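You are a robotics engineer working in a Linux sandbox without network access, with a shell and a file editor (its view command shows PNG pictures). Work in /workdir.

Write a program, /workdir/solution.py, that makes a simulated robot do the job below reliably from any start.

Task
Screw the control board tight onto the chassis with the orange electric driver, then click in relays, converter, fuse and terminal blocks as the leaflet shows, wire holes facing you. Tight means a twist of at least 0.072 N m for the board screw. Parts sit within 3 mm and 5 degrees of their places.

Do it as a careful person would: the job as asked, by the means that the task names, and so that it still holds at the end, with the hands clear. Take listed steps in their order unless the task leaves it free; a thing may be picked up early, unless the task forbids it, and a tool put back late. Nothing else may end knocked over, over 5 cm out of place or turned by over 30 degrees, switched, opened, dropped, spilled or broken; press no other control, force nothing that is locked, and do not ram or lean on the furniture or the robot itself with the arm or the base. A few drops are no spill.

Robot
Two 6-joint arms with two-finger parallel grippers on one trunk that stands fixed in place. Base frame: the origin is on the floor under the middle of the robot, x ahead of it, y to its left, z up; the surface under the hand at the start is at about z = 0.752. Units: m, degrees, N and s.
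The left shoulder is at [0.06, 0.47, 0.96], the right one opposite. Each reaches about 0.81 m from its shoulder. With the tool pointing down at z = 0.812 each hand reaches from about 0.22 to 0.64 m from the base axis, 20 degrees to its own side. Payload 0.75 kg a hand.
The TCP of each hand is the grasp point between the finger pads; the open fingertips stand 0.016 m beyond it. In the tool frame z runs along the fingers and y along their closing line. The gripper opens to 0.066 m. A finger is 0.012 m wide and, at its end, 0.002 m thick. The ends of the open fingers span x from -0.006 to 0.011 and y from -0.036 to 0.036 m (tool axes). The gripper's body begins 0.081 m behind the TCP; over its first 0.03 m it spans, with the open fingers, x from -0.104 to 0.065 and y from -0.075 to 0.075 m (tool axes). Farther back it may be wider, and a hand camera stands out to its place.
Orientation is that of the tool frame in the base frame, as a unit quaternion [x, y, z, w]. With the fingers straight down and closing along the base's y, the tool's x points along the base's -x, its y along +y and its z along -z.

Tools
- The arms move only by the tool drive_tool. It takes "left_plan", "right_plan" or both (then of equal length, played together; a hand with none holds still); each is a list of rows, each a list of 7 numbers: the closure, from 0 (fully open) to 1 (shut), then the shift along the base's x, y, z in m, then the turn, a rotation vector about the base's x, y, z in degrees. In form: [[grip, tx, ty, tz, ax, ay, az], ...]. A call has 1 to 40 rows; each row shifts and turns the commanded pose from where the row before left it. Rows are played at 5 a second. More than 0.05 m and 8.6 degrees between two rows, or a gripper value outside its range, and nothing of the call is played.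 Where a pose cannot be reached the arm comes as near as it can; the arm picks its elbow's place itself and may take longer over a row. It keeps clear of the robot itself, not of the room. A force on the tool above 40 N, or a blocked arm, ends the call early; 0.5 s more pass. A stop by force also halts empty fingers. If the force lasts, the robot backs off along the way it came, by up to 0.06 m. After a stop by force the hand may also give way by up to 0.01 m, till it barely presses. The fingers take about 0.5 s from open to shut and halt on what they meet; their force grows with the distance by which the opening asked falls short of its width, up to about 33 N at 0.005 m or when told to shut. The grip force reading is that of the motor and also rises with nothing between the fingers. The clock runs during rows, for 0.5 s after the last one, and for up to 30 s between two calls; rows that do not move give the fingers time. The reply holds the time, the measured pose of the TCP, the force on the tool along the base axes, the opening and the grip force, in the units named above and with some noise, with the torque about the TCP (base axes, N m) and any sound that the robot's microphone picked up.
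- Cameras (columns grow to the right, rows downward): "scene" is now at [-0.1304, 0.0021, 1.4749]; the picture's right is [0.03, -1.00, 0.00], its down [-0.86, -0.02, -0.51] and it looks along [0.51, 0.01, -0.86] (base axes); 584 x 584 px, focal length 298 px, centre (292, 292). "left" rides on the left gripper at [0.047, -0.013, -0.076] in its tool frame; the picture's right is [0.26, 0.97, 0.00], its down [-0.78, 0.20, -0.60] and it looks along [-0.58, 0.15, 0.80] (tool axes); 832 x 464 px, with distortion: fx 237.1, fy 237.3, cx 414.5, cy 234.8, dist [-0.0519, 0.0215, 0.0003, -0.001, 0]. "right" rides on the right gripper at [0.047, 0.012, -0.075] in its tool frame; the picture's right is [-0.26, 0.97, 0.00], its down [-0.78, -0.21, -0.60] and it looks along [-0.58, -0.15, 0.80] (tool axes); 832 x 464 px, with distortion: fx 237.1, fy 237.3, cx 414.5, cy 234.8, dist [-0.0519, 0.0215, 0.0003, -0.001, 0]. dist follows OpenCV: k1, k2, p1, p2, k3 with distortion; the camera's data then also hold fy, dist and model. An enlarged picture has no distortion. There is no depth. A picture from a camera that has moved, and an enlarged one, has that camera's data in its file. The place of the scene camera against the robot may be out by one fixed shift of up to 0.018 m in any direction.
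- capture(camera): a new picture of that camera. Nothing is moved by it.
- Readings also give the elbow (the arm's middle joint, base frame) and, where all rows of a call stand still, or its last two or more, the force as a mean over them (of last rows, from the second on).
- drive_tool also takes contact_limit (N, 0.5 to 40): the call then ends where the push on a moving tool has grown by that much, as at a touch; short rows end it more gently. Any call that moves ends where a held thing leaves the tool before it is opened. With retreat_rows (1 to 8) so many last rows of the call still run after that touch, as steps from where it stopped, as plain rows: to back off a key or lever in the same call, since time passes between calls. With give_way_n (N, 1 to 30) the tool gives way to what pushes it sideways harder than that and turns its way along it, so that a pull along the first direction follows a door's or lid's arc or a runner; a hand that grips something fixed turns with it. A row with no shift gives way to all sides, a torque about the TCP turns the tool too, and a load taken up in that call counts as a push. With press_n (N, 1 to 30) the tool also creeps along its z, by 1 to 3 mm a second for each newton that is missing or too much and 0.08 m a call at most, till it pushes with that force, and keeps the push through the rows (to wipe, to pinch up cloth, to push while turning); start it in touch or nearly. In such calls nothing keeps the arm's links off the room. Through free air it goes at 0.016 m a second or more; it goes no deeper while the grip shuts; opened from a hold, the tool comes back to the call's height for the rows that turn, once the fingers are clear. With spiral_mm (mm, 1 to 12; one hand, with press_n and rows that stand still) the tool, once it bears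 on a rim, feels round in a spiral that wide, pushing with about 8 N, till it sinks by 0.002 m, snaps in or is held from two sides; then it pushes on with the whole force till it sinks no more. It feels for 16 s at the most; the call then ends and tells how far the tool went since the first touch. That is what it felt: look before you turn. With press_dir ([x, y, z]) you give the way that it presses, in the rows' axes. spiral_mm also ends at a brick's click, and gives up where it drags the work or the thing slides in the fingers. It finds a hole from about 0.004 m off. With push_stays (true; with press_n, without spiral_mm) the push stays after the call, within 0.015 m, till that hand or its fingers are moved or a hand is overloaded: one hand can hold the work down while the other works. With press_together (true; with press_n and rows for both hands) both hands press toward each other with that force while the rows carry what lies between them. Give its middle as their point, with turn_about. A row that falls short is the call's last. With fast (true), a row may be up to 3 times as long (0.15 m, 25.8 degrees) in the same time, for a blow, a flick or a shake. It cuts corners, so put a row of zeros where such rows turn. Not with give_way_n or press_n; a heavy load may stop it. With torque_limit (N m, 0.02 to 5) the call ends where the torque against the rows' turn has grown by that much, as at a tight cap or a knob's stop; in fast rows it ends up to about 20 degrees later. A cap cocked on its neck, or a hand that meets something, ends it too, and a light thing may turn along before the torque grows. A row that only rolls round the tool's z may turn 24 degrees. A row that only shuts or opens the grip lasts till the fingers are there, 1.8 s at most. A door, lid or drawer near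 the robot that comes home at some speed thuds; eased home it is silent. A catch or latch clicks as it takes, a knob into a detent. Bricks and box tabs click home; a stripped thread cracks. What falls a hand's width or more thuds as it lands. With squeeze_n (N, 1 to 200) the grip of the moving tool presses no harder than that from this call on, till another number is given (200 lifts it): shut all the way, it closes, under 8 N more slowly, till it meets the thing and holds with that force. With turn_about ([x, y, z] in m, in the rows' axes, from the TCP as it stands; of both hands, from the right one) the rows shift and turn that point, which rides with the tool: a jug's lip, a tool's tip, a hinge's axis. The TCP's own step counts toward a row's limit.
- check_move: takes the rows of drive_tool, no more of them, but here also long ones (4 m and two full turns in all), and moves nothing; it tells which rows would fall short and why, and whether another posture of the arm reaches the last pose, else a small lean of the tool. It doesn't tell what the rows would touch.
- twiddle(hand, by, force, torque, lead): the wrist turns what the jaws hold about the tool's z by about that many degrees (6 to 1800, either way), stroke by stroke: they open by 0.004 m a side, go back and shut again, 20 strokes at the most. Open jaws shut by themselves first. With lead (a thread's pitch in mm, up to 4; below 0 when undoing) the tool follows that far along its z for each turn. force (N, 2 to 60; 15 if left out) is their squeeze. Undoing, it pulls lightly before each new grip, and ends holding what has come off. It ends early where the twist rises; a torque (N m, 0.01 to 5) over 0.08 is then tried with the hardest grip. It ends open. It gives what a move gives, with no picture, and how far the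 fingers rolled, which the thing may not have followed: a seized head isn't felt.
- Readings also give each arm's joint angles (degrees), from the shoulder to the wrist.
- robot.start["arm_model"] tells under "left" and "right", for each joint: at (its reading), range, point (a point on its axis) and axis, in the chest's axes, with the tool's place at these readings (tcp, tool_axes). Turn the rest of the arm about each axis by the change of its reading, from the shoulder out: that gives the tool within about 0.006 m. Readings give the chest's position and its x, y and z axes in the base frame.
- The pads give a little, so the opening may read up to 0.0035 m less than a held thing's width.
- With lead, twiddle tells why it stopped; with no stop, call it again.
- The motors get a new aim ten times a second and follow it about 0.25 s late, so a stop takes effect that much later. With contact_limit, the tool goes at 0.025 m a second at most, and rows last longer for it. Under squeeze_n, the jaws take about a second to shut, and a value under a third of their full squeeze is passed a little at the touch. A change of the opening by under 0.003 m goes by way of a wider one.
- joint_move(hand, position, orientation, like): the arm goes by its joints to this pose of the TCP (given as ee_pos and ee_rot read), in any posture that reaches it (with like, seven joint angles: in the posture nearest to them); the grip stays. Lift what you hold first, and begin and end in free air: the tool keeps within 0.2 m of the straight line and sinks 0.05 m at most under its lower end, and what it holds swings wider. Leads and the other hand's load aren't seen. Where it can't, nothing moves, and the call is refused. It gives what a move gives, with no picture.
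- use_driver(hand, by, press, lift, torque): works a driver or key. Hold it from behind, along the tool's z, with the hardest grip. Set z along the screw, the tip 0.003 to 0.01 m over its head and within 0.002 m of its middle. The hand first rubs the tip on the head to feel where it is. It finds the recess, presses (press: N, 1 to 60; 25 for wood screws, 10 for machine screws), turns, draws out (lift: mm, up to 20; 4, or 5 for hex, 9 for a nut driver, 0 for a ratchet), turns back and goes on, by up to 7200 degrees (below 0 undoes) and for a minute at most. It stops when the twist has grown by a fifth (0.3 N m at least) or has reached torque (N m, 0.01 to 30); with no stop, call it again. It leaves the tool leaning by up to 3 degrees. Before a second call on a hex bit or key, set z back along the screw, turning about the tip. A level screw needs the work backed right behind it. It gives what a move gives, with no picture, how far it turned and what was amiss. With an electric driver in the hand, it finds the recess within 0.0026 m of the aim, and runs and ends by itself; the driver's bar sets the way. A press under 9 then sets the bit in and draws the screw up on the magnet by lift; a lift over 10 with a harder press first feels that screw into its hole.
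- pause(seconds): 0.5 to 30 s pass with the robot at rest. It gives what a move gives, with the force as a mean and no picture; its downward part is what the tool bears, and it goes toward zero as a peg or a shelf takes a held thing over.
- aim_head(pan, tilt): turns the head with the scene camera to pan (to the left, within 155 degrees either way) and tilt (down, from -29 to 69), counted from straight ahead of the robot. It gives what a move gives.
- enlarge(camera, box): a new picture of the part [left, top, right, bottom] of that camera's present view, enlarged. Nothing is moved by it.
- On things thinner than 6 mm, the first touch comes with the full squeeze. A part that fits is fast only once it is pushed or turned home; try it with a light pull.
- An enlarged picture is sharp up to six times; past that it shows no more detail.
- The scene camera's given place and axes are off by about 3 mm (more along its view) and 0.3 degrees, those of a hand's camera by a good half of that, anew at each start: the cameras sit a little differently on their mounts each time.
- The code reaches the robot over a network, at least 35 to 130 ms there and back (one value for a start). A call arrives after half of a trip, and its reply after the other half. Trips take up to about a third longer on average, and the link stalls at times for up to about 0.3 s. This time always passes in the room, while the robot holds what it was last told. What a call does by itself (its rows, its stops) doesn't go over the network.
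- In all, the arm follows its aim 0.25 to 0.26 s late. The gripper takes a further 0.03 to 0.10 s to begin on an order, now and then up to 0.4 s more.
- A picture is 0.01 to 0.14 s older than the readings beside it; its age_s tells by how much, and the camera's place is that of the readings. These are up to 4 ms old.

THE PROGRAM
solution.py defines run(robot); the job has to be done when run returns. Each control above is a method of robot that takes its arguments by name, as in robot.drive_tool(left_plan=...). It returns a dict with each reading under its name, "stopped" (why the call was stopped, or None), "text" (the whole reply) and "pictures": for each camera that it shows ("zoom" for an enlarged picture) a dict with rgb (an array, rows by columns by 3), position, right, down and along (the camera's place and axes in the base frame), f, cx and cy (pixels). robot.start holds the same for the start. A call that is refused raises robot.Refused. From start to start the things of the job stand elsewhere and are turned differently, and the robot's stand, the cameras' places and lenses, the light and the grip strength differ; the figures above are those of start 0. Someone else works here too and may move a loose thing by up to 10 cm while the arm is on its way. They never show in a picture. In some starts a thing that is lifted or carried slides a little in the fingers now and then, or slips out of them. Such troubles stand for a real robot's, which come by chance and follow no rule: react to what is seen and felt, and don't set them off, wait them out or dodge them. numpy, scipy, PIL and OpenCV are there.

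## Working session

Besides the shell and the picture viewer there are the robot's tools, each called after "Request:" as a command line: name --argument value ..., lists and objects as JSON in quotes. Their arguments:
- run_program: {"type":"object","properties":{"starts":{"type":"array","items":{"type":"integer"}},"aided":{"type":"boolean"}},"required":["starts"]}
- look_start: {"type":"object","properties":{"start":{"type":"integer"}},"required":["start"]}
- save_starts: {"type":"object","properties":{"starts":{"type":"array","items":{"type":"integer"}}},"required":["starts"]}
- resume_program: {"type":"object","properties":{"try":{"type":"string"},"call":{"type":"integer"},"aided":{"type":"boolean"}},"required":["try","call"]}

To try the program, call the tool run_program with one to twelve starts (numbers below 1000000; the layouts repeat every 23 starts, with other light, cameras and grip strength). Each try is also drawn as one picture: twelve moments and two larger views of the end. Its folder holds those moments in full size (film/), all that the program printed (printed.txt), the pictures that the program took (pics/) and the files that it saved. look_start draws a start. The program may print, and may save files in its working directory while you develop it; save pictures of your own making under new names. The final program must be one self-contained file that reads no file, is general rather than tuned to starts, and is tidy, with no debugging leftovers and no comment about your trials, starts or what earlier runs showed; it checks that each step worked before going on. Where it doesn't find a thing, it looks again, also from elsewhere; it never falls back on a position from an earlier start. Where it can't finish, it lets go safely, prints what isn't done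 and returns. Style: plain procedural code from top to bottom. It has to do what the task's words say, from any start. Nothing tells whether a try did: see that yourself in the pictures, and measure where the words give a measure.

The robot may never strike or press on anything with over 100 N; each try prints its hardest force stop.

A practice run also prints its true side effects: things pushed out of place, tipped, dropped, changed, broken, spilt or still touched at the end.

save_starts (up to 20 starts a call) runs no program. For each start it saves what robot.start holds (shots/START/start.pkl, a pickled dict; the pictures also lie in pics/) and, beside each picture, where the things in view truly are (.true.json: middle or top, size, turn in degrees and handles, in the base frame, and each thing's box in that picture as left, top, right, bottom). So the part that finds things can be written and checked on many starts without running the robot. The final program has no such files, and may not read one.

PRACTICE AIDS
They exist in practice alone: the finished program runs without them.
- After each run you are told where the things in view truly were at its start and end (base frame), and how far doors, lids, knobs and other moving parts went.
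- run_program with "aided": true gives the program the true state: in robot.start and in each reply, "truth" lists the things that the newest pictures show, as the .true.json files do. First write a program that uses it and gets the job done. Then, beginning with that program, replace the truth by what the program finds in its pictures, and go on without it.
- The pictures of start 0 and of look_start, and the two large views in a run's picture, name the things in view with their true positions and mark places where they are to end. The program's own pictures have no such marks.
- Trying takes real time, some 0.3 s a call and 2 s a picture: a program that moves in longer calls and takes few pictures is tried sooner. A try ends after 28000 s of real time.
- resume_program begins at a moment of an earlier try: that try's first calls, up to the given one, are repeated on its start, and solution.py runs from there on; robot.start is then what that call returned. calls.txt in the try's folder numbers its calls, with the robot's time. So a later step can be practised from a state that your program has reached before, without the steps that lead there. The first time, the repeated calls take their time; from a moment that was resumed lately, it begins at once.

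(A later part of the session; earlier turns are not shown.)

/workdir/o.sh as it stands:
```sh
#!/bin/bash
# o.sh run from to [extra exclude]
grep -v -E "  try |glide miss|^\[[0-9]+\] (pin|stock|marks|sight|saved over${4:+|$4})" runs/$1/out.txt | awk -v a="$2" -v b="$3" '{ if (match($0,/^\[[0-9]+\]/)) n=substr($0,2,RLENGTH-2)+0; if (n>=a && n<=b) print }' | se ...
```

Request:
run_program --starts '[187,212,213,214,215,216,217,218,219,220,221,222]' --aided true

```text
start 187: the program ran to its end; ended at 939 s after 708 calls; force stops 0; side effects: none; picture: runs/043_start187/film.png
truly, at the start (base frame, m): control board middle [0.393, 0.323, 0.775], turned -92.0 degrees; board screw middle [0.29, 0.099, 0.75], turned -83.0 degrees; board screw middle [0.395, -0.485, 0.75], turned -31.0 degrees; board screw middle [0.304, -0.357, 0.75], turned -3.0 degrees; board screw middle [0.391, -0.434, 0.75], turned -54.0 degrees; blue relay middle [0.604, 0.318, 0.761], turned 101.0 degrees; yellow relay middle [0.626, 0.091, 0.757], turned -141.0 degrees; yellow relay middle [0.457, 0.462, 0.757], turned 89.0 degrees; blue relay middle [0.549, 0.365, 0.761], turned 28.0 degrees; white converter middle [0.698, 0.192, 0.749], turned 34.0 degrees; red fuse carrier middle [0.592, 0.515, 0.753], turned -117.0 degrees; grey terminal block middle [0.328, -0.049, 0.751], turned 106.0 degrees; green terminal block middle [0.548, -0.383, 0.751], turned -69.0 degrees; orange terminal block middle [0.508, -0.179, 0.751], turned -85.0 degrees; control chassis middle [0.48, 0.0, 0.765], turned -90.0 degrees; electric cross screwdriver middle [0.624, -0.287, 0.899], turned -90.0 degrees
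truly, at the end (base frame, m): control board middle [0.48, 0.001, 0.785], turned -90.0 degrees; board screw middle [0.543, 0.101, 0.766], turned -116.0 degrees; board screw middle [0.417, -0.099, 0.766], turned -118.0 degrees; blue relay middle [0.528, -0.056, 0.792], turned -90.0 degrees; yellow relay middle [0.528, -0.019, 0.792], turned -90.0 degrees; yellow relay middle [0.528, 0.02, 0.792], turned -89.0 degrees; blue relay middle [0.528, 0.056, 0.792], turned -90.0 degrees; white converter middle [0.478, 0.059, 0.784], turned -90.0 degrees; red fuse carrier middle [0.477, -0.054, 0.788], turned -91.0 degrees; grey terminal block middle [0.423, -0.005, 0.786], turned -90.0 degrees; green terminal block middle [0.423, 0.049, 0.786], turned -91.0 degrees; orange terminal block middle [0.423, -0.051, 0.786], turned -90.0 degrees
truly, parts that move: way bar (green end pushed in: it drives in; red: o slides from -5 (shut) to 5 (open) mm: 5 at the start, 5 to 5 on the way, 5 at the end; electric cross screwdriver shaft turns from 0 (shut) to 360 (open) degrees: -0 at the start, -10426.2 to -0 on the way, -10426.2 at the end
done 23 of 23
While trying to click in the orange terminal block at (-57, -52.2): the orange terminal block isn't where it was seen

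start 212: the program ran to its end; ended at 961 s after 720 calls; force stops 0; side effects: none; picture: runs/043_start212/film.png
truly, at the start (base frame, m): control board middle [0.36, 0.333, 0.775], turned -87.0 degrees; board screw middle [0.367, -0.456, 0.75], turned 124.0 degrees; board screw middle [0.6, -0.132, 0.75], turned -168.0 degrees; board screw middle [0.396, -0.454, 0.75], turned -92.0 degrees; blue relay middle [0.572, 0.202, 0.761], turned 165.0 degrees; yellow relay middle [0.46, 0.496, 0.757], turned 134.0 degrees; yellow relay middle [0.582, 0.496, 0.757], turned 13.0 degrees; blue relay middle [0.723, 0.404, 0.757], turned 91.0 degrees; white converter middle [0.568, 0.346, 0.753], turned -18.0 degrees; red fuse carrier middle [0.648, 0.059, 0.753], turned 172.0 degrees; grey terminal block middle [0.356, -0.171, 0.751], turned -51.0 degrees; green terminal block middle [0.344, -0.082, 0.751], turned -25.0 degrees; orange terminal block middle [0.563, -0.39, 0.751], turned 140.0 degrees; control chassis middle [0.48, 0.0, 0.765], turned -90.0 degrees; relay tray middle [0.573, 0.313, 0.744], turned -93.0 degrees; terminal tray middle [0.474, -0.294, 0.744], turned -87.0 degrees
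truly, at the end (base frame, m): control board middle [0.48, 0.001, 0.785], turned -90.0 degrees; blue relay middle [0.528, 0.057, 0.792], turned -90.0 degrees; yellow relay middle [0.528, 0.02, 0.792], turned -90.0 degrees; yellow relay middle [0.528, -0.018, 0.792], turned -90.0 degrees; blue relay middle [0.528, -0.055, 0.792], turned -90.0 degrees; white converter middle [0.478, 0.059, 0.784], turned -90.0 degrees; red fuse carrier middle [0.478, -0.054, 0.788], turned -90.0 degrees; grey terminal block middle [0.423, -0.005, 0.786], turned -90.0 degrees; green terminal block middle [0.423, 0.049, 0.786], turned -90.0 degrees; orange terminal block middle [0.423, -0.051, 0.786], turned -90.0 degrees
truly, parts that move: way bar (green end pushed in: it drives in; red: o slides from -5 (shut) to 5 (open) mm: 5 at the start, 5 to 5 on the way, 5 at the end; electric cross screwdriver shaft turns from 0 (shut) to 360 (open) degrees: -0 at the start, -11996.8 to -0 on the way, -11996.8 at the end
done 23 of 23

start 213: the program ran to its end; ended at 1073 s after 837 calls; force stops 0; side effects: none; picture: runs/043_start213/film.png
truly, at the start (base frame, m): control board middle [0.465, 0.232, 0.775], turned -97.0 degrees; board screw middle [0.364, -0.508, 0.75], turned 18.0 degrees; board screw middle [0.405, -0.221, 0.75], turned 98.0 degrees; board screw middle [0.359, -0.195, 0.75], turned -163.0 degrees; board screw middle [0.394, -0.13, 0.75], turned 165.0 degrees; blue relay middle [0.658, 0.322, 0.761], turned -52.0 degrees; yellow relay middle [0.382, -0.035, 0.757], turned 12.0 degrees; yellow relay middle [0.653, 0.243, 0.761], turned -70.0 degrees; blue relay middle [0.609, 0.379, 0.761], turned 96.0 degrees; white converter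 middle [0.509, 0.414, 0.749], turned 178.0 degrees; red fuse carrier middle [0.673, 0.171, 0.757], turned -134.0 degrees; grey terminal block middle [0.546, -0.56, 0.751], turned 161.0 degrees; green terminal block middle [0.434, -0.425, 0.751], turned 116.0 degrees; orange terminal block middle [0.451, -0.245, 0.751], turned -78.0 degrees; control chassis middle [0.53, -0.05, 0.765], turned -90.0 degrees
truly, at the end (base frame, m): control board middle [0.529, -0.051, 0.785], turned -90.0 degrees; board screw middle [0.467, -0.15, 0.766], turned -66.0 degrees; board screw middle [0.467, 0.05, 0.766], turned 63.0 degrees; board screw middle [0.593, -0.15, 0.766], turned -17.0 degrees; board screw middle [0.593, 0.05, 0.766], turned 51.0 degrees; blue relay middle [0.577, 0.006, 0.792], turned -91.0 degrees; yellow relay middle [0.577, -0.031, 0.792], turned -89.0 degrees; yellow relay middle [0.577, -0.069, 0.792], turned -90.0 degrees; blue relay middle [0.577, -0.107, 0.792], turned -90.0 degrees; white converter middle [0.527, 0.007, 0.784], turned -90.0 degrees; red fuse carrier middle [0.527, -0.106, 0.787], turned -91.0 degrees; grey terminal block middle [0.472, -0.057, 0.786], turned -90.0 degrees; green terminal block middle [0.472, -0.003, 0.786], turned -90.0 degrees; orange terminal block middle [0.472, -0.103, 0.786], turned -89.0 degrees
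truly, parts that move: way bar (green end pushed in: it drives in; red: o slides from -5 (shut) to 5 (open) mm: 5 at the start, 5 to 5 on the way, 5 at the end
done 23 of 23
While trying to click in the yellow relay at (48.3, 19): the yellow relay isn't where it was seen

start 214: the program ran to its end; ended at 987 s after 730 calls; force stops 0; side effects: none; picture: runs/043_start214/film.png
truly, at the start (base frame, m): control board middle [0.37, 0.365, 0.775], turned -91.0 degrees; board screw middle [0.292, -0.338, 0.75], turned -167.0 degrees; board screw middle [0.418, -0.234, 0.754], turned -43.0 degrees; board screw middle [0.312, -0.064, 0.75], turned -177.0 degrees; board screw middle [0.293, -0.375, 0.75], turned 112.0 degrees; blue relay middle [0.578, 0.097, 0.757], turned -113.0 degrees; yellow relay middle [0.299, 0.214, 0.757], turned -103.0 degrees; yellow relay middle [0.505, 0.281, 0.761], turned 41.0 degrees; blue relay middle [0.471, 0.571, 0.757], turned 168.0 degrees; white converter middle [0.637, 0.368, 0.749], turned 5.0 degrees; red fuse carrier middle [0.56, 0.393, 0.757], turned -129.0 degrees; grey terminal block middle [0.395, -0.407, 0.751], turned -89.0 degrees; green terminal block middle [0.513, -0.133, 0.751], turned -19.0 degrees; orange terminal block middle [0.416, -0.152, 0.755], turned 76.0 degrees; control chassis middle [0.43, 0.05, 0.765], turned -90.0 degrees; electric cross screwdriver middle [0.574, -0.237, 0.899], turned -90.0 degrees
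truly, at the end (base frame, m): control board middle [0.43, 0.05, 0.785], turned -90.0 degrees; board screw middle [0.367, 0.15, 0.766], turned -159.0 degrees; board screw middle [0.493, 0.15, 0.766], turned 65.0 degrees; board screw middle [0.367, -0.05, 0.766], turned 4.0 degrees; blue relay middle [0.478, 0.106, 0.792], turned -90.0 degrees; yellow relay middle [0.478, 0.069, 0.792], turned -90.0 degrees; yellow relay middle [0.478, 0.031, 0.792], turned -90.0 degrees; blue relay middle [0.478, -0.006, 0.792], turned -90.0 degrees; white converter middle [0.428, 0.108, 0.784], turned -90.0 degrees; red fuse carrier middle [0.428, -0.005, 0.787], turned -90.0 degrees; grey terminal block middle [0.373, 0.044, 0.786], turned -90.0 degrees; green terminal block middle [0.373, 0.098, 0.786], turned -90.0 degrees; orange terminal block middle [0.373, -0.002, 0.786], turned -90.0 degrees; board rest middle [0.37, 0.365, 0.75], turned -91.0 degrees
truly, parts that move: way bar (green end pushed in: it drives in; red: o slides from -5 (shut) to 5 (open) mm: 5 at the start, 5 to 5 on the way, 5 at the end; electric cross screwdriver shaft turns from 0 (shut) to 360 (open) degrees: -0 at the start, -13578.5 to -0 on the way, -13578.5 at the end
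done 23 of 23
While trying to click in the converter at (-1.8, 58.1): the converter isn't where it was seen

start 215: the program ran to its end; ended at 932 s after 726 calls; force stops 0; side effects: none; picture: runs/043_start215/film.png
truly, at the start (base frame, m): control board middle [0.365, 0.26, 0.775], turned -90.0 degrees; board screw middle [0.442, -0.427, 0.754], turned 15.0 degrees; board screw middle [0.352, 0.12, 0.75], turned 135.0 degrees; board screw middle [0.263, -0.061, 0.75], turned 75.0 degrees; board screw middle [0.272, -0.03, 0.75], turned -134.0 degrees; blue relay middle [0.565, -0.104, 0.757], turned -49.0 degrees; yellow relay middle [0.652, 0.225, 0.757], turned 92.0 degrees; yellow relay middle [0.563, 0.195, 0.761], turned 151.0 degrees; blue relay middle [0.587, -0.029, 0.757], turned 87.0 degrees; white converter middle [0.469, 0.432, 0.749], turned -18.0 degrees; red fuse carrier middle [0.42, 0.12, 0.753], turned 139.0 degrees; grey terminal block middle [0.507, -0.394, 0.751], turned -46.0 degrees; green terminal block middle [0.462, -0.318, 0.751], turned 179.0 degrees; orange terminal block middle [0.433, -0.56, 0.751], turned 27.0 degrees; control chassis middle [0.43, -0.05, 0.765], turned -90.0 degrees; relay tray middle [0.535, 0.27, 0.744], turned -90.0 degrees
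truly, at the end (base frame, m): control board middle [0.43, -0.05, 0.785], turned -90.0 degrees; board screw middle [0.367, -0.15, 0.766], turned -25.0 degrees; board screw middle [0.367, 0.05, 0.766], turned 64.0 degrees; board screw middle [0.493, -0.15, 0.766], turned -49.0 degrees; board screw middle [0.493, 0.05, 0.766], turned 132.0 degrees; blue relay middle [0.477, 0.006, 0.792], turned -90.0 degrees; yellow relay middle [0.478, -0.069, 0.792], turned -90.0 degrees; yellow relay middle [0.478, -0.031, 0.792], turned -90.0 degrees; blue relay middle [0.478, -0.106, 0.792], turned -90.0 degrees; white converter middle [0.427, 0.008, 0.784], turned -90.0 degrees; red fuse carrier middle [0.428, -0.105, 0.787], turned -90.0 degrees; grey terminal block middle [0.373, -0.056, 0.786], turned -90.0 degrees; green terminal block middle [0.372, -0.002, 0.786], turned -90.0 degrees; orange terminal block middle [0.373, -0.102, 0.786], turned -90.0 degrees; cross screwdriver middle [0.575, -0.424, 0.841], turned -90.0 degrees; terminal tray middle [0.408, -0.382, 0.744], turned -83.0 degrees
truly, parts that move: way bar (green end pushed in: it drives in; red: o slides from -5 (shut) to 5 (open) mm: 5 at the start, 5 to 5 on the way, 5 at the end; electric cross screwdriver shaft turns from 0 (shut) to 360 (open) degrees: -0 at the start, -12691.6 to -0 on the way, -12691.6 at the end
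done 23 of 23

start 216: the program ran to its end; ended at 951 s after 752 calls; force stops 0; side effects: none; picture: runs/043_start216/film.png
truly, at the start (base frame, m): control board middle [0.415, 0.41, 0.775], turned -90.0 degrees; board screw middle [0.469, -0.272, 0.754], turned -120.0 degrees; board screw middle [0.347, 0.252, 0.75], turned 98.0 degrees; board screw middle [0.39, -0.235, 0.75], turned -157.0 degrees; board screw middle [0.362, -0.014, 0.75], turned -87.0 degrees; blue relay middle [0.625, 0.187, 0.757], turned -25.0 degrees; yellow relay middle [0.298, 0.35, 0.757], turned -61.0 degrees; yellow relay middle [0.427, 0.27, 0.757], turned 101.0 degrees; blue relay middle [0.577, 0.506, 0.761], turned 149.0 degrees; white converter middle [0.655, 0.386, 0.753], turned 139.0 degrees; red fuse carrier middle [0.473, 0.554, 0.753], turned -61.0 degrees; grey terminal block middle [0.339, -0.255, 0.751], turned -162.0 degrees; green terminal block middle [0.363, -0.315, 0.751], turned -142.0 degrees; orange terminal block middle [0.39, -0.404, 0.751], turned 27.0 degrees; control chassis middle [0.48, 0.1, 0.765], turned -90.0 degrees; terminal tray middle [0.465, -0.22, 0.744], turned -90.0 degrees
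truly, at the end (base frame, m): control board middle [0.48, 0.1, 0.785], turned -90.0 degrees; board screw middle [0.543, 0.0, 0.766], turned -170.0 degrees; board screw middle [0.543, 0.2, 0.766], turned 21.0 degrees; board screw middle [0.417, 0.0, 0.766], turned 171.0 degrees; board screw middle [0.417, 0.2, 0.766], turned 129.0 degrees; blue relay middle [0.528, 0.156, 0.792], turned -90.0 degrees; yellow relay middle [0.528, 0.082, 0.792], turned -90.0 degrees; yellow relay middle [0.528, 0.119, 0.792], turned -90.0 degrees; blue relay middle [0.528, 0.045, 0.792], turned -90.0 degrees; white converter middle [0.478, 0.158, 0.784], turned -90.0 degrees; red fuse carrier middle [0.478, 0.046, 0.787], turned -90.0 degrees; grey terminal block middle [0.423, 0.094, 0.786], turned -90.0 degrees; green terminal block middle [0.423, 0.148, 0.786], turned -91.0 degrees; orange terminal block middle [0.423, 0.048, 0.786], turned -90.0 degrees; board rest middle [0.415, 0.41, 0.75], turned -90.0 degrees
truly, parts that move: way bar (green end pushed in: it drives in; red: o slides from -5 (shut) to 5 (open) mm: 5 at the start, 5 to 5 on the way, 5 at the end; electric cross screwdriver shaft turns from 0 (shut) to 360 (open) degrees: -0 at the start, -0 to -0 on the way, -0 at the end
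done 23 of 23

start 217: the program ran to its end; ended at 355 s after 323 calls; force stops 0; side effects: none; picture: runs/043_start217/film.png
truly, at the start (base frame, m): control board middle [0.403, 0.302, 0.775], turned -94.0 degrees; board screw middle [0.417, -0.168, 0.75], turned -152.0 degrees; board screw middle [0.338, -0.112, 0.75], turned -47.0 degrees; blue relay middle [0.497, 0.522, 0.757], turned -152.0 degrees; yellow relay middle [0.633, 0.262, 0.761], turned -1.0 degrees; yellow relay middle [0.553, 0.304, 0.761], turned -13.0 degrees; blue relay middle [0.616, 0.382, 0.761], turned -122.0 degrees; white converter middle [0.728, 0.339, 0.749], turned -47.0 degrees; red fuse carrier middle [0.441, 0.484, 0.753], turned -135.0 degrees; grey terminal block middle [0.391, -0.299, 0.751], turned -156.0 degrees; green terminal block middle [0.579, -0.175, 0.751], turned 159.0 degrees; orange terminal block middle [0.548, -0.262, 0.751], turned -28.0 degrees; relay tray middle [0.585, 0.32, 0.744], turned -90.0 degrees; control chassis middle [0.48, 0.0, 0.765], turned -90.0 degrees; electric cross screwdriver middle [0.624, -0.288, 0.899], turned -90.0 degrees; way bar (green end pushed in: it drives in; red: o middle [0.619, -0.288, 0.848], slid to 0.005 (shut -0.005, open 0.005)
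truly, at the end (base frame, m): control board middle [0.48, 0.0, 0.785], turned -90.0 degrees; board screw middle [0.543, -0.1, 0.77], turned 148.0 degrees; blue relay middle [0.497, 0.522, 0.757], turned -152.0 degrees; yellow relay middle [0.633, 0.262, 0.761], turned -1.0 degrees; yellow relay middle [0.553, 0.304, 0.761], turned -13.0 degrees; blue relay middle [0.616, 0.382, 0.761], turned -122.0 degrees; white converter middle [0.728, 0.339, 0.749], turned -47.0 degrees; red fuse carrier middle [0.441, 0.484, 0.753], turned -135.0 degrees; grey terminal block middle [0.391, -0.299, 0.751], turned -156.0 degrees; green terminal block middle [0.579, -0.175, 0.751], turned 159.0 degrees; orange terminal block middle [0.548, -0.262, 0.751], turned -28.0 degrees
truly, parts that move: way bar (green end pushed in: it drives in; red: o slides from -5 (shut) to 5 (open) mm: 5 at the start, 5 to 5 on the way, 5 at the end; electric cross screwdriver shaft turns from 0 (shut) to 360 (open) degrees: -0 at the start, -0 to -0 on the way, -0 at the end
done 8 of 23
While trying to set a screw at (-63, -100): no hand can get at the screw
While trying to set a screw at (-63, -100): no hand can get at the screw
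While trying to set a screw at (-63, -100): no hand can get at the screw
While trying to set a screw at (-63, -100): no hand can get at the screw
While trying to set a screw at (-63, -100): no hand can get at the screw
While trying to set a screw at (-63, -100): no hand can get at the screw

start 218: the program ran to its end; ended at 954 s after 697 calls; force stops 0; side effects: none; picture: runs/043_start218/film.png
truly, at the start (base frame, m): control board middle [0.384, 0.392, 0.775], turned -93.0 degrees; board screw middle [0.624, 0.02, 0.75], turned -70.0 degrees; board screw middle [0.43, -0.08, 0.75], turned 51.0 degrees; board screw middle [0.339, -0.335, 0.75], turned -23.0 degrees; board screw middle [0.597, -0.001, 0.75], turned -52.0 degrees; blue relay middle [0.733, 0.499, 0.757], turned 124.0 degrees; yellow relay middle [0.565, 0.426, 0.761], turned 53.0 degrees; yellow relay middle [0.559, 0.509, 0.761], turned 5.0 degrees; blue relay middle [0.566, 0.56, 0.761], turned 159.0 degrees; white converter middle [0.632, 0.105, 0.749], turned -67.0 degrees; red fuse carrier middle [0.672, 0.436, 0.753], turned -132.0 degrees; grey terminal block middle [0.341, 0.027, 0.751], turned -31.0 degrees; green terminal block middle [0.542, -0.235, 0.751], turned -127.0 degrees; orange terminal block middle [0.615, -0.108, 0.751], turned -174.0 degrees; terminal tray middle [0.465, -0.22, 0.744], turned -90.0 degrees; electric cross screwdriver middle [0.624, -0.188, 0.899], turned -90.0 degrees
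truly, at the end (base frame, m): control board middle [0.48, 0.101, 0.785], turned -90.0 degrees; board screw middle [0.417, 0.2, 0.766], turned -80.0 degrees; blue relay middle [0.528, 0.045, 0.792], turned -90.0 degrees; yellow relay middle [0.528, 0.082, 0.792], turned -90.0 degrees; yellow relay middle [0.528, 0.12, 0.792], turned -90.0 degrees; blue relay middle [0.528, 0.157, 0.792], turned -90.0 degrees; white converter middle [0.478, 0.159, 0.784], turned -90.0 degrees; red fuse carrier middle [0.478, 0.046, 0.787], turned -90.0 degrees; grey terminal block middle [0.423, 0.095, 0.786], turned -90.0 degrees; green terminal block middle [0.423, 0.149, 0.786], turned -90.0 degrees; orange terminal block middle [0.423, 0.049, 0.786], turned -90.0 degrees; board rest middle [0.384, 0.392, 0.75], turned -93.0 degrees
truly, parts that move: way bar (green end pushed in: it drives in; red: o slides from -5 (shut) to 5 (open) mm: 5 at the start, 5 to 5 on the way, 5 at the end; electric cross screwdriver shaft turns from 0 (shut) to 360 (open) degrees: -0 at the start, -10371 to -0 on the way, -10371 at the end
done 23 of 23

start 219: the program ran to its end; ended at 878 s after 640 calls; force stops 0; side effects: none; picture: runs/043_start219/film.png
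truly, at the start (base frame, m): control board middle [0.324, 0.156, 0.775], turned -90.0 degrees; board screw middle [0.449, -0.457, 0.754], turned -175.0 degrees; board screw middle [0.263, -0.307, 0.75], turned 47.0 degrees; board screw middle [0.303, -0.331, 0.75], turned -49.0 degrees; board screw middle [0.351, -0.407, 0.75], turned 173.0 degrees; blue relay middle [0.66, 0.176, 0.757], turned 56.0 degrees; yellow relay middle [0.592, -0.132, 0.757], turned -14.0 degrees; yellow relay middle [0.585, -0.017, 0.757], turned -170.0 degrees; blue relay middle [0.68, 0.254, 0.757], turned 161.0 degrees; white converter middle [0.388, 0.305, 0.749], turned 127.0 degrees; red fuse carrier middle [0.571, -0.087, 0.753], turned -159.0 degrees; grey terminal block middle [0.292, -0.547, 0.751], turned -149.0 degrees; green terminal block middle [0.563, -0.233, 0.751], turned 109.0 degrees; orange terminal block middle [0.38, -0.327, 0.751], turned 24.0 degrees; control chassis middle [0.43, -0.15, 0.765], turned -90.0 degrees; relay tray middle [0.535, 0.17, 0.744], turned -90.0 degrees
truly, at the end (base frame, m): control board middle [0.43, -0.15, 0.785], turned -90.0 degrees; board screw middle [0.493, -0.05, 0.766], turned 62.0 degrees; board screw middle [0.367, -0.25, 0.766], turned -49.0 degrees; board screw middle [0.493, -0.25, 0.766], turned -139.0 degrees; board screw middle [0.367, -0.05, 0.766], turned 139.0 degrees; blue relay middle [0.478, -0.094, 0.792], turned -91.0 degrees; yellow relay middle [0.477, -0.131, 0.792], turned -90.0 degrees; yellow relay middle [0.478, -0.169, 0.792], turned -90.0 degrees; blue relay middle [0.478, -0.206, 0.792], turned -90.0 degrees; white converter middle [0.428, -0.092, 0.784], turned -90.0 degrees; red fuse carrier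 middle [0.428, -0.205, 0.787], turned -91.0 degrees; grey terminal block middle [0.373, -0.156, 0.786], turned -90.0 degrees; green terminal block middle [0.373, -0.102, 0.786], turned -90.0 degrees; orange terminal block middle [0.373, -0.202, 0.786], turned -90.0 degrees; cross screwdriver middle [0.575, -0.524, 0.841], turned -90.0 degrees; electric cross screwdriver middle [0.577, -0.44, 0.899], turned -90.0 degrees
truly, parts that move: way bar (green end pushed in: it drives in; red: o slides from -5 (shut) to 5 (open) mm: 5 at the start, 5 to 5 on the way, 5 at the end; electric cross screwdriver shaft turns from 0 (shut) to 360 (open) degrees: -0 at the start, -10872.3 to -0 on the way, -10872.3 at the end
done 23 of 23

start 220: the program ran to its end; ended at 992 s after 726 calls; force stops 0; side effects: none; picture: runs/043_start220/film.png
truly, at the start (base frame, m): control board middle [0.366, 0.452, 0.775], turned -89.0 degrees; board screw middle [0.403, -0.325, 0.754], turned -98.0 degrees; board screw middle [0.26, -0.236, 0.75], turned -155.0 degrees; board screw middle [0.316, -0.058, 0.75], turned 85.0 degrees; blue relay middle [0.555, 0.611, 0.757], turned 140.0 degrees; yellow relay middle [0.554, 0.454, 0.761], turned 160.0 degrees; yellow relay middle [0.567, 0.401, 0.761], turned 172.0 degrees; blue relay middle [0.484, 0.59, 0.757], turned 26.0 degrees; white converter middle [0.552, 0.338, 0.753], turned 99.0 degrees; red fuse carrier middle [0.658, 0.456, 0.753], turned 102.0 degrees; grey terminal block middle [0.321, -0.272, 0.751], turned -141.0 degrees; green terminal block middle [0.493, -0.183, 0.751], turned -129.0 degrees; orange terminal block middle [0.487, -0.355, 0.751], turned 156.0 degrees; control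 chassis middle [0.43, 0.1, 0.765], turned -90.0 degrees; electric cross screwdriver middle [0.574, -0.187, 0.899], turned -90.0 degrees; way bar (green end pushed in: it drives in; red: o middle [0.569, -0.187, 0.848], slid to 0.005 (shut -0.005, open 0.005)
truly, at the end (base frame, m): control board middle [0.43, 0.1, 0.785], turned -90.0 degrees; blue relay middle [0.478, 0.044, 0.792], turned -90.0 degrees; yellow relay middle [0.478, 0.081, 0.792], turned -90.0 degrees; yellow relay middle [0.478, 0.119, 0.792], turned -89.0 degrees; blue relay middle [0.478, 0.156, 0.792], turned -90.0 degrees; white converter middle [0.428, 0.158, 0.784], turned -90.0 degrees; red fuse carrier middle [0.428, 0.045, 0.787], turned -90.0 degrees; grey terminal block middle [0.373, 0.094, 0.786], turned -90.0 degrees; green terminal block middle [0.373, 0.148, 0.786], turned -90.0 degrees; orange terminal block middle [0.373, 0.048, 0.786], turned -90.0 degrees; board rest middle [0.366, 0.452, 0.75], turned -89.0 degrees
truly, parts that move: way bar (green end pushed in: it drives in; red: o slides from -5 (shut) to 5 (open) mm: 5 at the start, 5 to 5 on the way, 5 at the end; electric cross screwdriver shaft turns from 0 (shut) to 360 (open) degrees: -0 at the start, -13488.6 to -0 on the way, -13488.6 at the end
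done 23 of 23

start 221: the program ran to its end; ended at 944 s after 726 calls; force stops 0; side effects: none; picture: runs/043_start221/film.png
truly, at the start (base frame, m): control board middle [0.341, 0.277, 0.775], turned -91.0 degrees; board screw middle [0.263, -0.145, 0.75], turned 38.0 degrees; board screw middle [0.397, -0.524, 0.75], turned 39.0 degrees; board screw middle [0.533, -0.209, 0.75], turned -176.0 degrees; board screw middle [0.419, -0.33, 0.754], turned 74.0 degrees; blue relay middle [0.625, 0.146, 0.757], turned 41.0 degrees; yellow relay middle [0.573, -0.057, 0.757], turned -77.0 degrees; yellow relay middle [0.745, 0.287, 0.757], turned 156.0 degrees; blue relay middle [0.554, 0.29, 0.761], turned 126.0 degrees; white converter middle [0.469, 0.457, 0.749], turned -46.0 degrees; red fuse carrier middle [0.462, 0.122, 0.753], turned 77.0 degrees; grey terminal block middle [0.361, -0.37, 0.751], turned 0.0 degrees; green terminal block middle [0.572, -0.168, 0.751], turned -68.0 degrees; orange terminal block middle [0.345, -0.222, 0.751], turned -115.0 degrees; relay tray middle [0.519, 0.273, 0.744], turned -90.0 degrees; control chassis middle [0.43, -0.05, 0.765], turned -90.0 degrees
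truly, at the end (base frame, m): control board middle [0.429, -0.05, 0.785], turned -90.0 degrees; board screw middle [0.367, -0.15, 0.766], turned 30.0 degrees; blue relay middle [0.478, -0.106, 0.792], turned -90.0 degrees; yellow relay middle [0.477, -0.031, 0.792], turned -91.0 degrees; yellow relay middle [0.478, -0.069, 0.792], turned -90.0 degrees; blue relay middle [0.477, 0.006, 0.792], turned -90.0 degrees; white converter middle [0.427, 0.008, 0.784], turned -90.0 degrees; red fuse carrier middle [0.428, -0.105, 0.787], turned -90.0 degrees; grey terminal block middle [0.373, -0.056, 0.786], turned -90.0 degrees; green terminal block middle [0.372, -0.002, 0.786], turned -90.0 degrees; orange terminal block middle [0.373, -0.102, 0.786], turned -90.0 degrees; cross screwdriver middle [0.575, -0.424, 0.841], turned -90.0 degrees
truly, parts that move: way bar (green end pushed in: it drives in; red: o slides from -5 (shut) to 5 (open) mm: 5 at the start, 5 to 5 on the way, 5 at the end; electric cross screwdriver shaft turns from 0 (shut) to 360 (open) degrees: -0 at the start, -14076.8 to -0 on the way, -14076.8 at the end
done 23 of 23

start 222: the program ran to its end; ended at 992 s after 771 calls; force stops 0; side effects: none; picture: runs/043_start222/film.png
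truly, at the start (base frame, m): control board middle [0.388, 0.331, 0.775], turned -100.0 degrees; board screw middle [0.359, -0.476, 0.75], turned -147.0 degrees; board screw middle [0.447, -0.268, 0.754], turned 106.0 degrees; board screw middle [0.397, -0.291, 0.75], turned -26.0 degrees; board screw middle [0.543, -0.387, 0.75], turned 71.0 degrees; blue relay middle [0.504, 0.502, 0.757], turned -56.0 degrees; yellow relay middle [0.552, 0.23, 0.761], turned -90.0 degrees; yellow relay middle [0.684, 0.338, 0.757], turned -33.0 degrees; blue relay middle [0.605, 0.385, 0.761], turned -167.0 degrees; white converter middle [0.739, 0.387, 0.749], turned 175.0 degrees; red fuse carrier middle [0.619, 0.008, 0.753], turned -127.0 degrees; grey terminal block middle [0.34, -0.135, 0.751], turned 154.0 degrees; green terminal block middle [0.337, -0.381, 0.751], turned -48.0 degrees; orange terminal block middle [0.401, -0.221, 0.751], turned -94.0 degrees; control chassis middle [0.48, 0.0, 0.765], turned -90.0 degrees; electric cross screwdriver middle [0.624, -0.287, 0.899], turned -90.0 degrees
truly, at the end (base frame, m): control board middle [0.48, 0.001, 0.785], turned -90.0 degrees; board screw middle [0.543, -0.1, 0.766], turned 25.0 degrees; board screw middle [0.416, 0.1, 0.766], turned -115.0 degrees; board screw middle [0.417, -0.1, 0.766], turned 53.0 degrees; blue relay middle [0.528, -0.055, 0.792], turned -90.0 degrees; yellow relay middle [0.528, -0.018, 0.792], turned -90.0 degrees; yellow relay middle [0.528, 0.02, 0.792], turned -90.0 degrees; blue relay middle [0.528, 0.057, 0.792], turned -90.0 degrees; white converter middle [0.478, 0.059, 0.784], turned -90.0 degrees; red fuse carrier middle [0.478, -0.054, 0.787], turned -90.0 degrees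; grey terminal block middle [0.423, -0.005, 0.786], turned -90.0 degrees; green terminal block middle [0.423, 0.049, 0.786], turned -90.0 degrees; orange terminal block middle [0.423, -0.051, 0.786], turned -90.0 degrees
truly, parts that move: way bar (green end pushed in: it drives in; red: o slides from -5 (shut) to 5 (open) mm: 5 at the start, 5 to 5 on the way, 5 at the end; electric cross screwdriver shaft turns from 0 (shut) to 360 (open) degrees: -0 at the start, -0 to -0 on the way, -0 at the end
done 23 of 23
```

```bash
cd /workdir; ./o.sh 043_start217 0 260 'settle|dab|push|deeper|ring|load' | head -90
```

```text
[0] STEP 0 find the things
[17] found chassis [483.55 -2.72 762. ] -0.0144 0.34 389 0.831 1.17
[17] found holder [629.45 -333.6 775.01] -0.122 0.101 108 0.857 1.17
[17] found driver [627.26 -290.69 912.79] -0.215 0.383 171 0.934 1.25
[17] found board [407.89 300.38 760.23] -4.26 0.142 571 0.914 1.25
[17] found terminal tray [467.35 -322.8 744.01] 0.0163 0.356 88 0.957 1.25
[17] found relay tray [587.6 317.27 744. ] -0.113 0.147 85 0.924 1.22
[17] found screw plate [359.4 -273.51 746. ] 0.034 0.0371 78 0.876 1.17
[17] found blue relay [620.43 379.88 761.5 ] -31.8 0.0628 78 0.975 1.91
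[17] found blue relay [500.67 519.97 757.5 ] -61.9 0.0478 61 0.984 1.82
[17] print blue relay 0.753 0.429
[17] print blue relay 0.766 0.419
[17] found yellow relay [557.24 301.86 761.5 ] 77.5 0.125 80 0.976 1.93
[17] found yellow relay [637.87 259.38 761.5 ] 88.5 0.0349 47 0.635 1.49
[17] print yellow relay 0.827 0.397
[17] print yellow relay 0.81 0.391
[17] found converter [733.42 337.57 749. ] 43 0.0504 66 1 1.58
[17] print converter 0.865 0.698
[17] found fuse [445.17 481.49 753. ] -46.3 0.106 43 0.896 1.6
[17] print fuse 0.781 0.462
[17] found green terminal block [583.11 -177.47 751. ] 69.8 0.0458 44 0.898 1.69
[17] found grey terminal block [393.64 -301.85 751. ] -67.1 0.0473 47 0.94 1.25
[17] found orange terminal block [552.31 -265.58 751. ] 65.2 0.0387 40 0.909 1.65
[17] found screw [341.35 -114.84 752. ] -0.383 0.0313 21 0.875 1.54
[17] found screw [420.64 -170.91 752. ] 0.0834 0.0183 20 0.8 1.5
[17] found screw [547.8 -458.29 744. ] -31.5 82 20 0.8 1.3
[17] found screw [789.96 -109.28 744. ] 69.8 82 14 0.7 0.932
[17] saved step01 t=10 cpu=9
[17] STEP 1 calibrate the right hand
[20] mount right 147 0.987 [-1.93 1.84 0.7 -0.03 0.02 0.04]
[27] saved step02 t=34 cpu=11
[27] STEP 2 calibrate the left hand
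[31] mount left 147 0.987 [-1.39 -1.24 -0.67 0.03 0.02 0.06]
[38] saved step03 t=54 cpu=13
[38] STEP 3 fetch out what is hard to reach
[42] close screw 20 71 0.918 [0.94 2.28 0.04 -0.01 -0. 7.53]
[42] other 1.62 [-7.86 5.95 8. -22.69 -79.75 25.66]
[42] other 1.61 [-7.88 5.96 8. -22.75 -79.72 25.58]
[42] saved step04 t=58 cpu=20
[42] STEP 4 seat the board
[42] plan board [0.41 0.3 0.76] left cost 0.586 pitch 24 width 0.027 skew 0 stop None
[46] close board 320 347 1.25 [-0.39 -0.48 0.8 -0.2 0.15 -0.07]
[48] near 599 0.919 0.944 [-0.13 -0.03 -0.07 -0.01 0.03 -0. ]
[50] opening 25.5 27 [0.47 -0.42 0.2 0.11 -0.15 0.04]
[76] seated board 741 0.909 [-0.13 0.04 0.1 -0.12 -0.12 -0.16]
[76] saved step05 t=99 cpu=26
[76] STEP 5 set a screw at (63, 100)
[76] plan screw [0.34 -0.11 0.75] left cost 0.491 pitch 22.5 width 0.009 skew 0 stop None
[81] close screw 52 68 1.58 [0. -0.29 -0.03 -0.4 -0.29 -0.24]
[83] near 117 0.76 0.741 [-0.62 0.45 0.95 -1.26 -0.45 -0.17]
[85] opening 7.8 9 [0.06 0.99 -0.05 -0.01 -0.16 -0.27]
[109] saved step06 t=137 cpu=29
[109] STEP 6 set a screw at (-63, 100)
[109] plan screw [0.54 -0.45 0.75] right cost 0.969 pitch 30 width 0.009 skew 0 stop None
[113] close screw 62 80 1.45 [0.31 -0.47 0.41 -0.12 -0.24 0.17]
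[115] near 119 0.744 0.847 [-0.14 -0.29 0.33 0.33 -0.62 -0.49]
[117] opening 7.9 9 [0.01 -0.12 -0.42 -0.03 -0.05 -0.04]
[152] saved step07 t=188 cpu=32
[152] STEP 7 set a screw at (63, -100)
[152] plan screw [0.42 -0.17 0.75] right cost 0.263 pitch 15 width 0.009 skew 0 stop None
[156] close screw 42 56 1.54 [-0.37 -0.24 -0.11 0.19 -0.07 0.75]
[158] near 96 0.774 0.701 [-0.11 -0.45 0.85 0.49 -0.34 0.03]
[161] opening 7.8 9 [0.32 -0.16 0.28 0.07 -0.05 -0.29]
[182] saved step08 t=217 cpu=34
[182] STEP 8 set a screw at (-63, -100)
While trying to set a screw at (-63, -100): no hand can get at the screw
[182] saved trouble t=217 cpu=34
[195] found screw [789.43 -109.01 744. ] 80.9 82 14 0.667 0.907
While trying to set a screw at (-63, -100): no hand can get at the screw
[195] saved trouble t=228 cpu=37
[220] found screw [781.62 163.7 744. ] 70.8 82 17 1 1.01
[224] close screw 0 53 0.1 [0. 0. -0. 0. 0. 0.]
[224] other 0 0
[233] found screw [846.47 -228.58 744. ] 86.2 82 9 0.692 0.885
While trying to set a screw at (-63, -100): no hand can get at the screw
[233] saved trouble t=260 cpu=50
[246] found screw [760.99 107. 744. ] 78.6 82 17 0.81 0.881
[250] close screw 0 50 0.393 [0. 0. 0. 0. 0. 0.]
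[250] other 0.348 [-3.03 4.62 0. -0. 0. -174.63]
[250] other 0.44 [0.53 -31.24 0. -0. -0. 60.41]
```

```bash
cd /workdir; grep -E "try (leaflet|screw )" runs/043_start217/out.txt | head -40; ./o.sh 043_start217 250 400 'settle|dab|push|deeper|ring|load' | head -60; grep -h -m1 "found leaflet" runs/04*/out.txt | awk '{print $NF}' | sort -n | head -20 | tr '\n' ' '; grep -L "found leaflet" runs/0*/out.txt; ls runs/043_start217/survey*
```

```text
[17]   try leaflet [ 0.68 -0.04  0.88] 44 0.299 0.638
[17]   try screw plate [ 0.37 -0.29  0.75] 78 0.876 1.17
[17]   try screw plate [ 0.78 -0.04  0.75] 12 0.143 0.483
[17]   try screw plate [0.77 0.06 0.75] 35 0.412 0.735
[17]   try screw plate [ 0.79 -0.25  0.75] 6 0.133 0.468
[17]   try screw plate [ 0.81 -0.16  0.75] 26 0.306 0.636
[17]   try screw [ 0.42 -0.17  0.75] 20 0.8 1.5
[17]   try screw [ 0.55 -0.46  0.75] 20 0.8 1.3
[17]   try screw [ 0.34 -0.12  0.75] 21 0.875 1.54
[17]   try screw [ 0.78 -0.11  0.75] 14 0.7 0.932
[17]   try screw [ 0.79 -0.29  0.75] 12 0.522 0.778
[17]   try screw [ 0.76 -0.17  0.75] 14 0.636 0.762
[17]   try screw [ 0.79 -0.17  0.75] 9 0.562 0.454
[17]   try screw [ 0.79 -0.02  0.75] 14 0.667 0.809
[17]   try screw [ 0.77 -0.02  0.75] 7 0.438 0.64
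[17]   try screw [ 0.77 -0.14  0.75] 16 0.64 0.734
[17]   try screw [ 0.76 -0.04  0.75] 7 0.412 0.397
[17]   try screw [ 0.77 -0.22  0.75] 7 0.368 0.432
[17]   try screw [0.81 0.09 0.75] 9 0.529 0.585
[17]   try screw [ 0.77 -0.28  0.75] 9 0.36 0.445
[17]   try screw [ 0.78 -0.22  0.75] 9 0.474 0.739
[17]   try screw [ 0.84 -0.15  0.75] 9 0.429 0.529
[17]   try screw [ 0.83 -0.13  0.75] 11 0.55 0.653
[17]   try screw [ 0.82 -0.24  0.75] 8 0.444 0.641
[195]   try leaflet [ 0.68 -0.04  0.88] 50 0.342 0.679
[195]   try screw [ 0.78 -0.11  0.75] 14 0.667 0.907
[195]   try screw [ 0.79 -0.29  0.75] 9 0.409 0.643
[195]   try screw [ 0.76 -0.17  0.75] 13 0.591 0.76
[195]   try screw [ 0.79 -0.02  0.75] 13 0.619 0.765
[195]   try screw [ 0.79 -0.17  0.75] 9 0.562 0.452
[195]   try screw [ 0.77 -0.02  0.75] 7 0.438 0.641
[195]   try screw [ 0.76 -0.04  0.75] 8 0.471 0.427
[195]   try screw [ 0.82 -0.24  0.75] 9 0.5 0.659
[195]   try screw [ 0.77 -0.14  0.75] 15 0.714 0.721
[195]   try screw [ 0.77 -0.22  0.75] 11 0.5 0.439
[195]   try screw [ 0.77 -0.28  0.75] 11 0.458 0.51
[195]   try screw [ 0.84 -0.15  0.75] 8 0.4 0.548
[195]   try screw [ 0.78 -0.22  0.75] 9 0.429 0.65
[195]   try screw [0.75 0.11 0.75] 18 0.818 0.898
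[195]   try screw [0.81 0.09 0.75] 9 0.529 0.598
[250] close screw 0 50 0.393 [0. 0. 0. 0. 0. 0.]
[250] other 0.348 [-3.03 4.62 0. -0. 0. -174.63]
[250] other 0.44 [0.53 -31.24 0. -0. -0. 60.41]
[262] found screw [761.5 107.08 744. ] 78 82 19 0.864 0.898
[266] close screw 4 51 0.326 [-1.32 8.06 -0.26 -0.01 -0. 3.23]
[266] other 0.32 [-0.92 3.89 -0. -0. 0. -160.14]
[266] other 0.43 [-0.35 -30.93 0. 0. 0. 56.87]
[269] found screw [845.64 10.55 744. ] -129 82 11 0.786 0.998
While trying to set a screw at (-63, -100): no hand can get at the screw
[269] saved trouble t=302 cpu=59
[296] found screw [843.29 9.9 744. ] -131 82 10 0.667 0.967
While trying to set a screw at (-63, -100): no hand can get at the screw
[296] saved trouble t=327 cpu=66
[322] found screw [848.57 -287.83 744. ] 137 82 10 0.476 0.925
While trying to set a screw at (-63, -100): no hand can get at the screw
[322] saved trouble t=347 cpu=74
[323] saved end t=355 cpu=74
1.01 1.02 1.02 1.02 1.02 1.02 1.03 1.06 1.06 1.06 1.06 1.06 1.06 1.06 1.06 1.06 1.06 1.06 1.06 1.06 runs/033_start126/out.txt
runs/043_start217/out.txt
runs/043_start217/survey_0017.jpg
runs/043_start217/survey_0195.jpg
runs/043_start217/survey_0206.jpg
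runs/043_start217/survey_0217.jpg
runs/043_start217/survey_0246.jpg
runs/043_start217/survey_0262.jpg
runs/043_start217/survey_0282.jpg
runs/043_start217/survey_0293.jpg
runs/043_start217/survey_0308.jpg
runs/043_start217/survey_0319.jpg
```

View /workdir/runs/043_start217/survey_0017.jpg

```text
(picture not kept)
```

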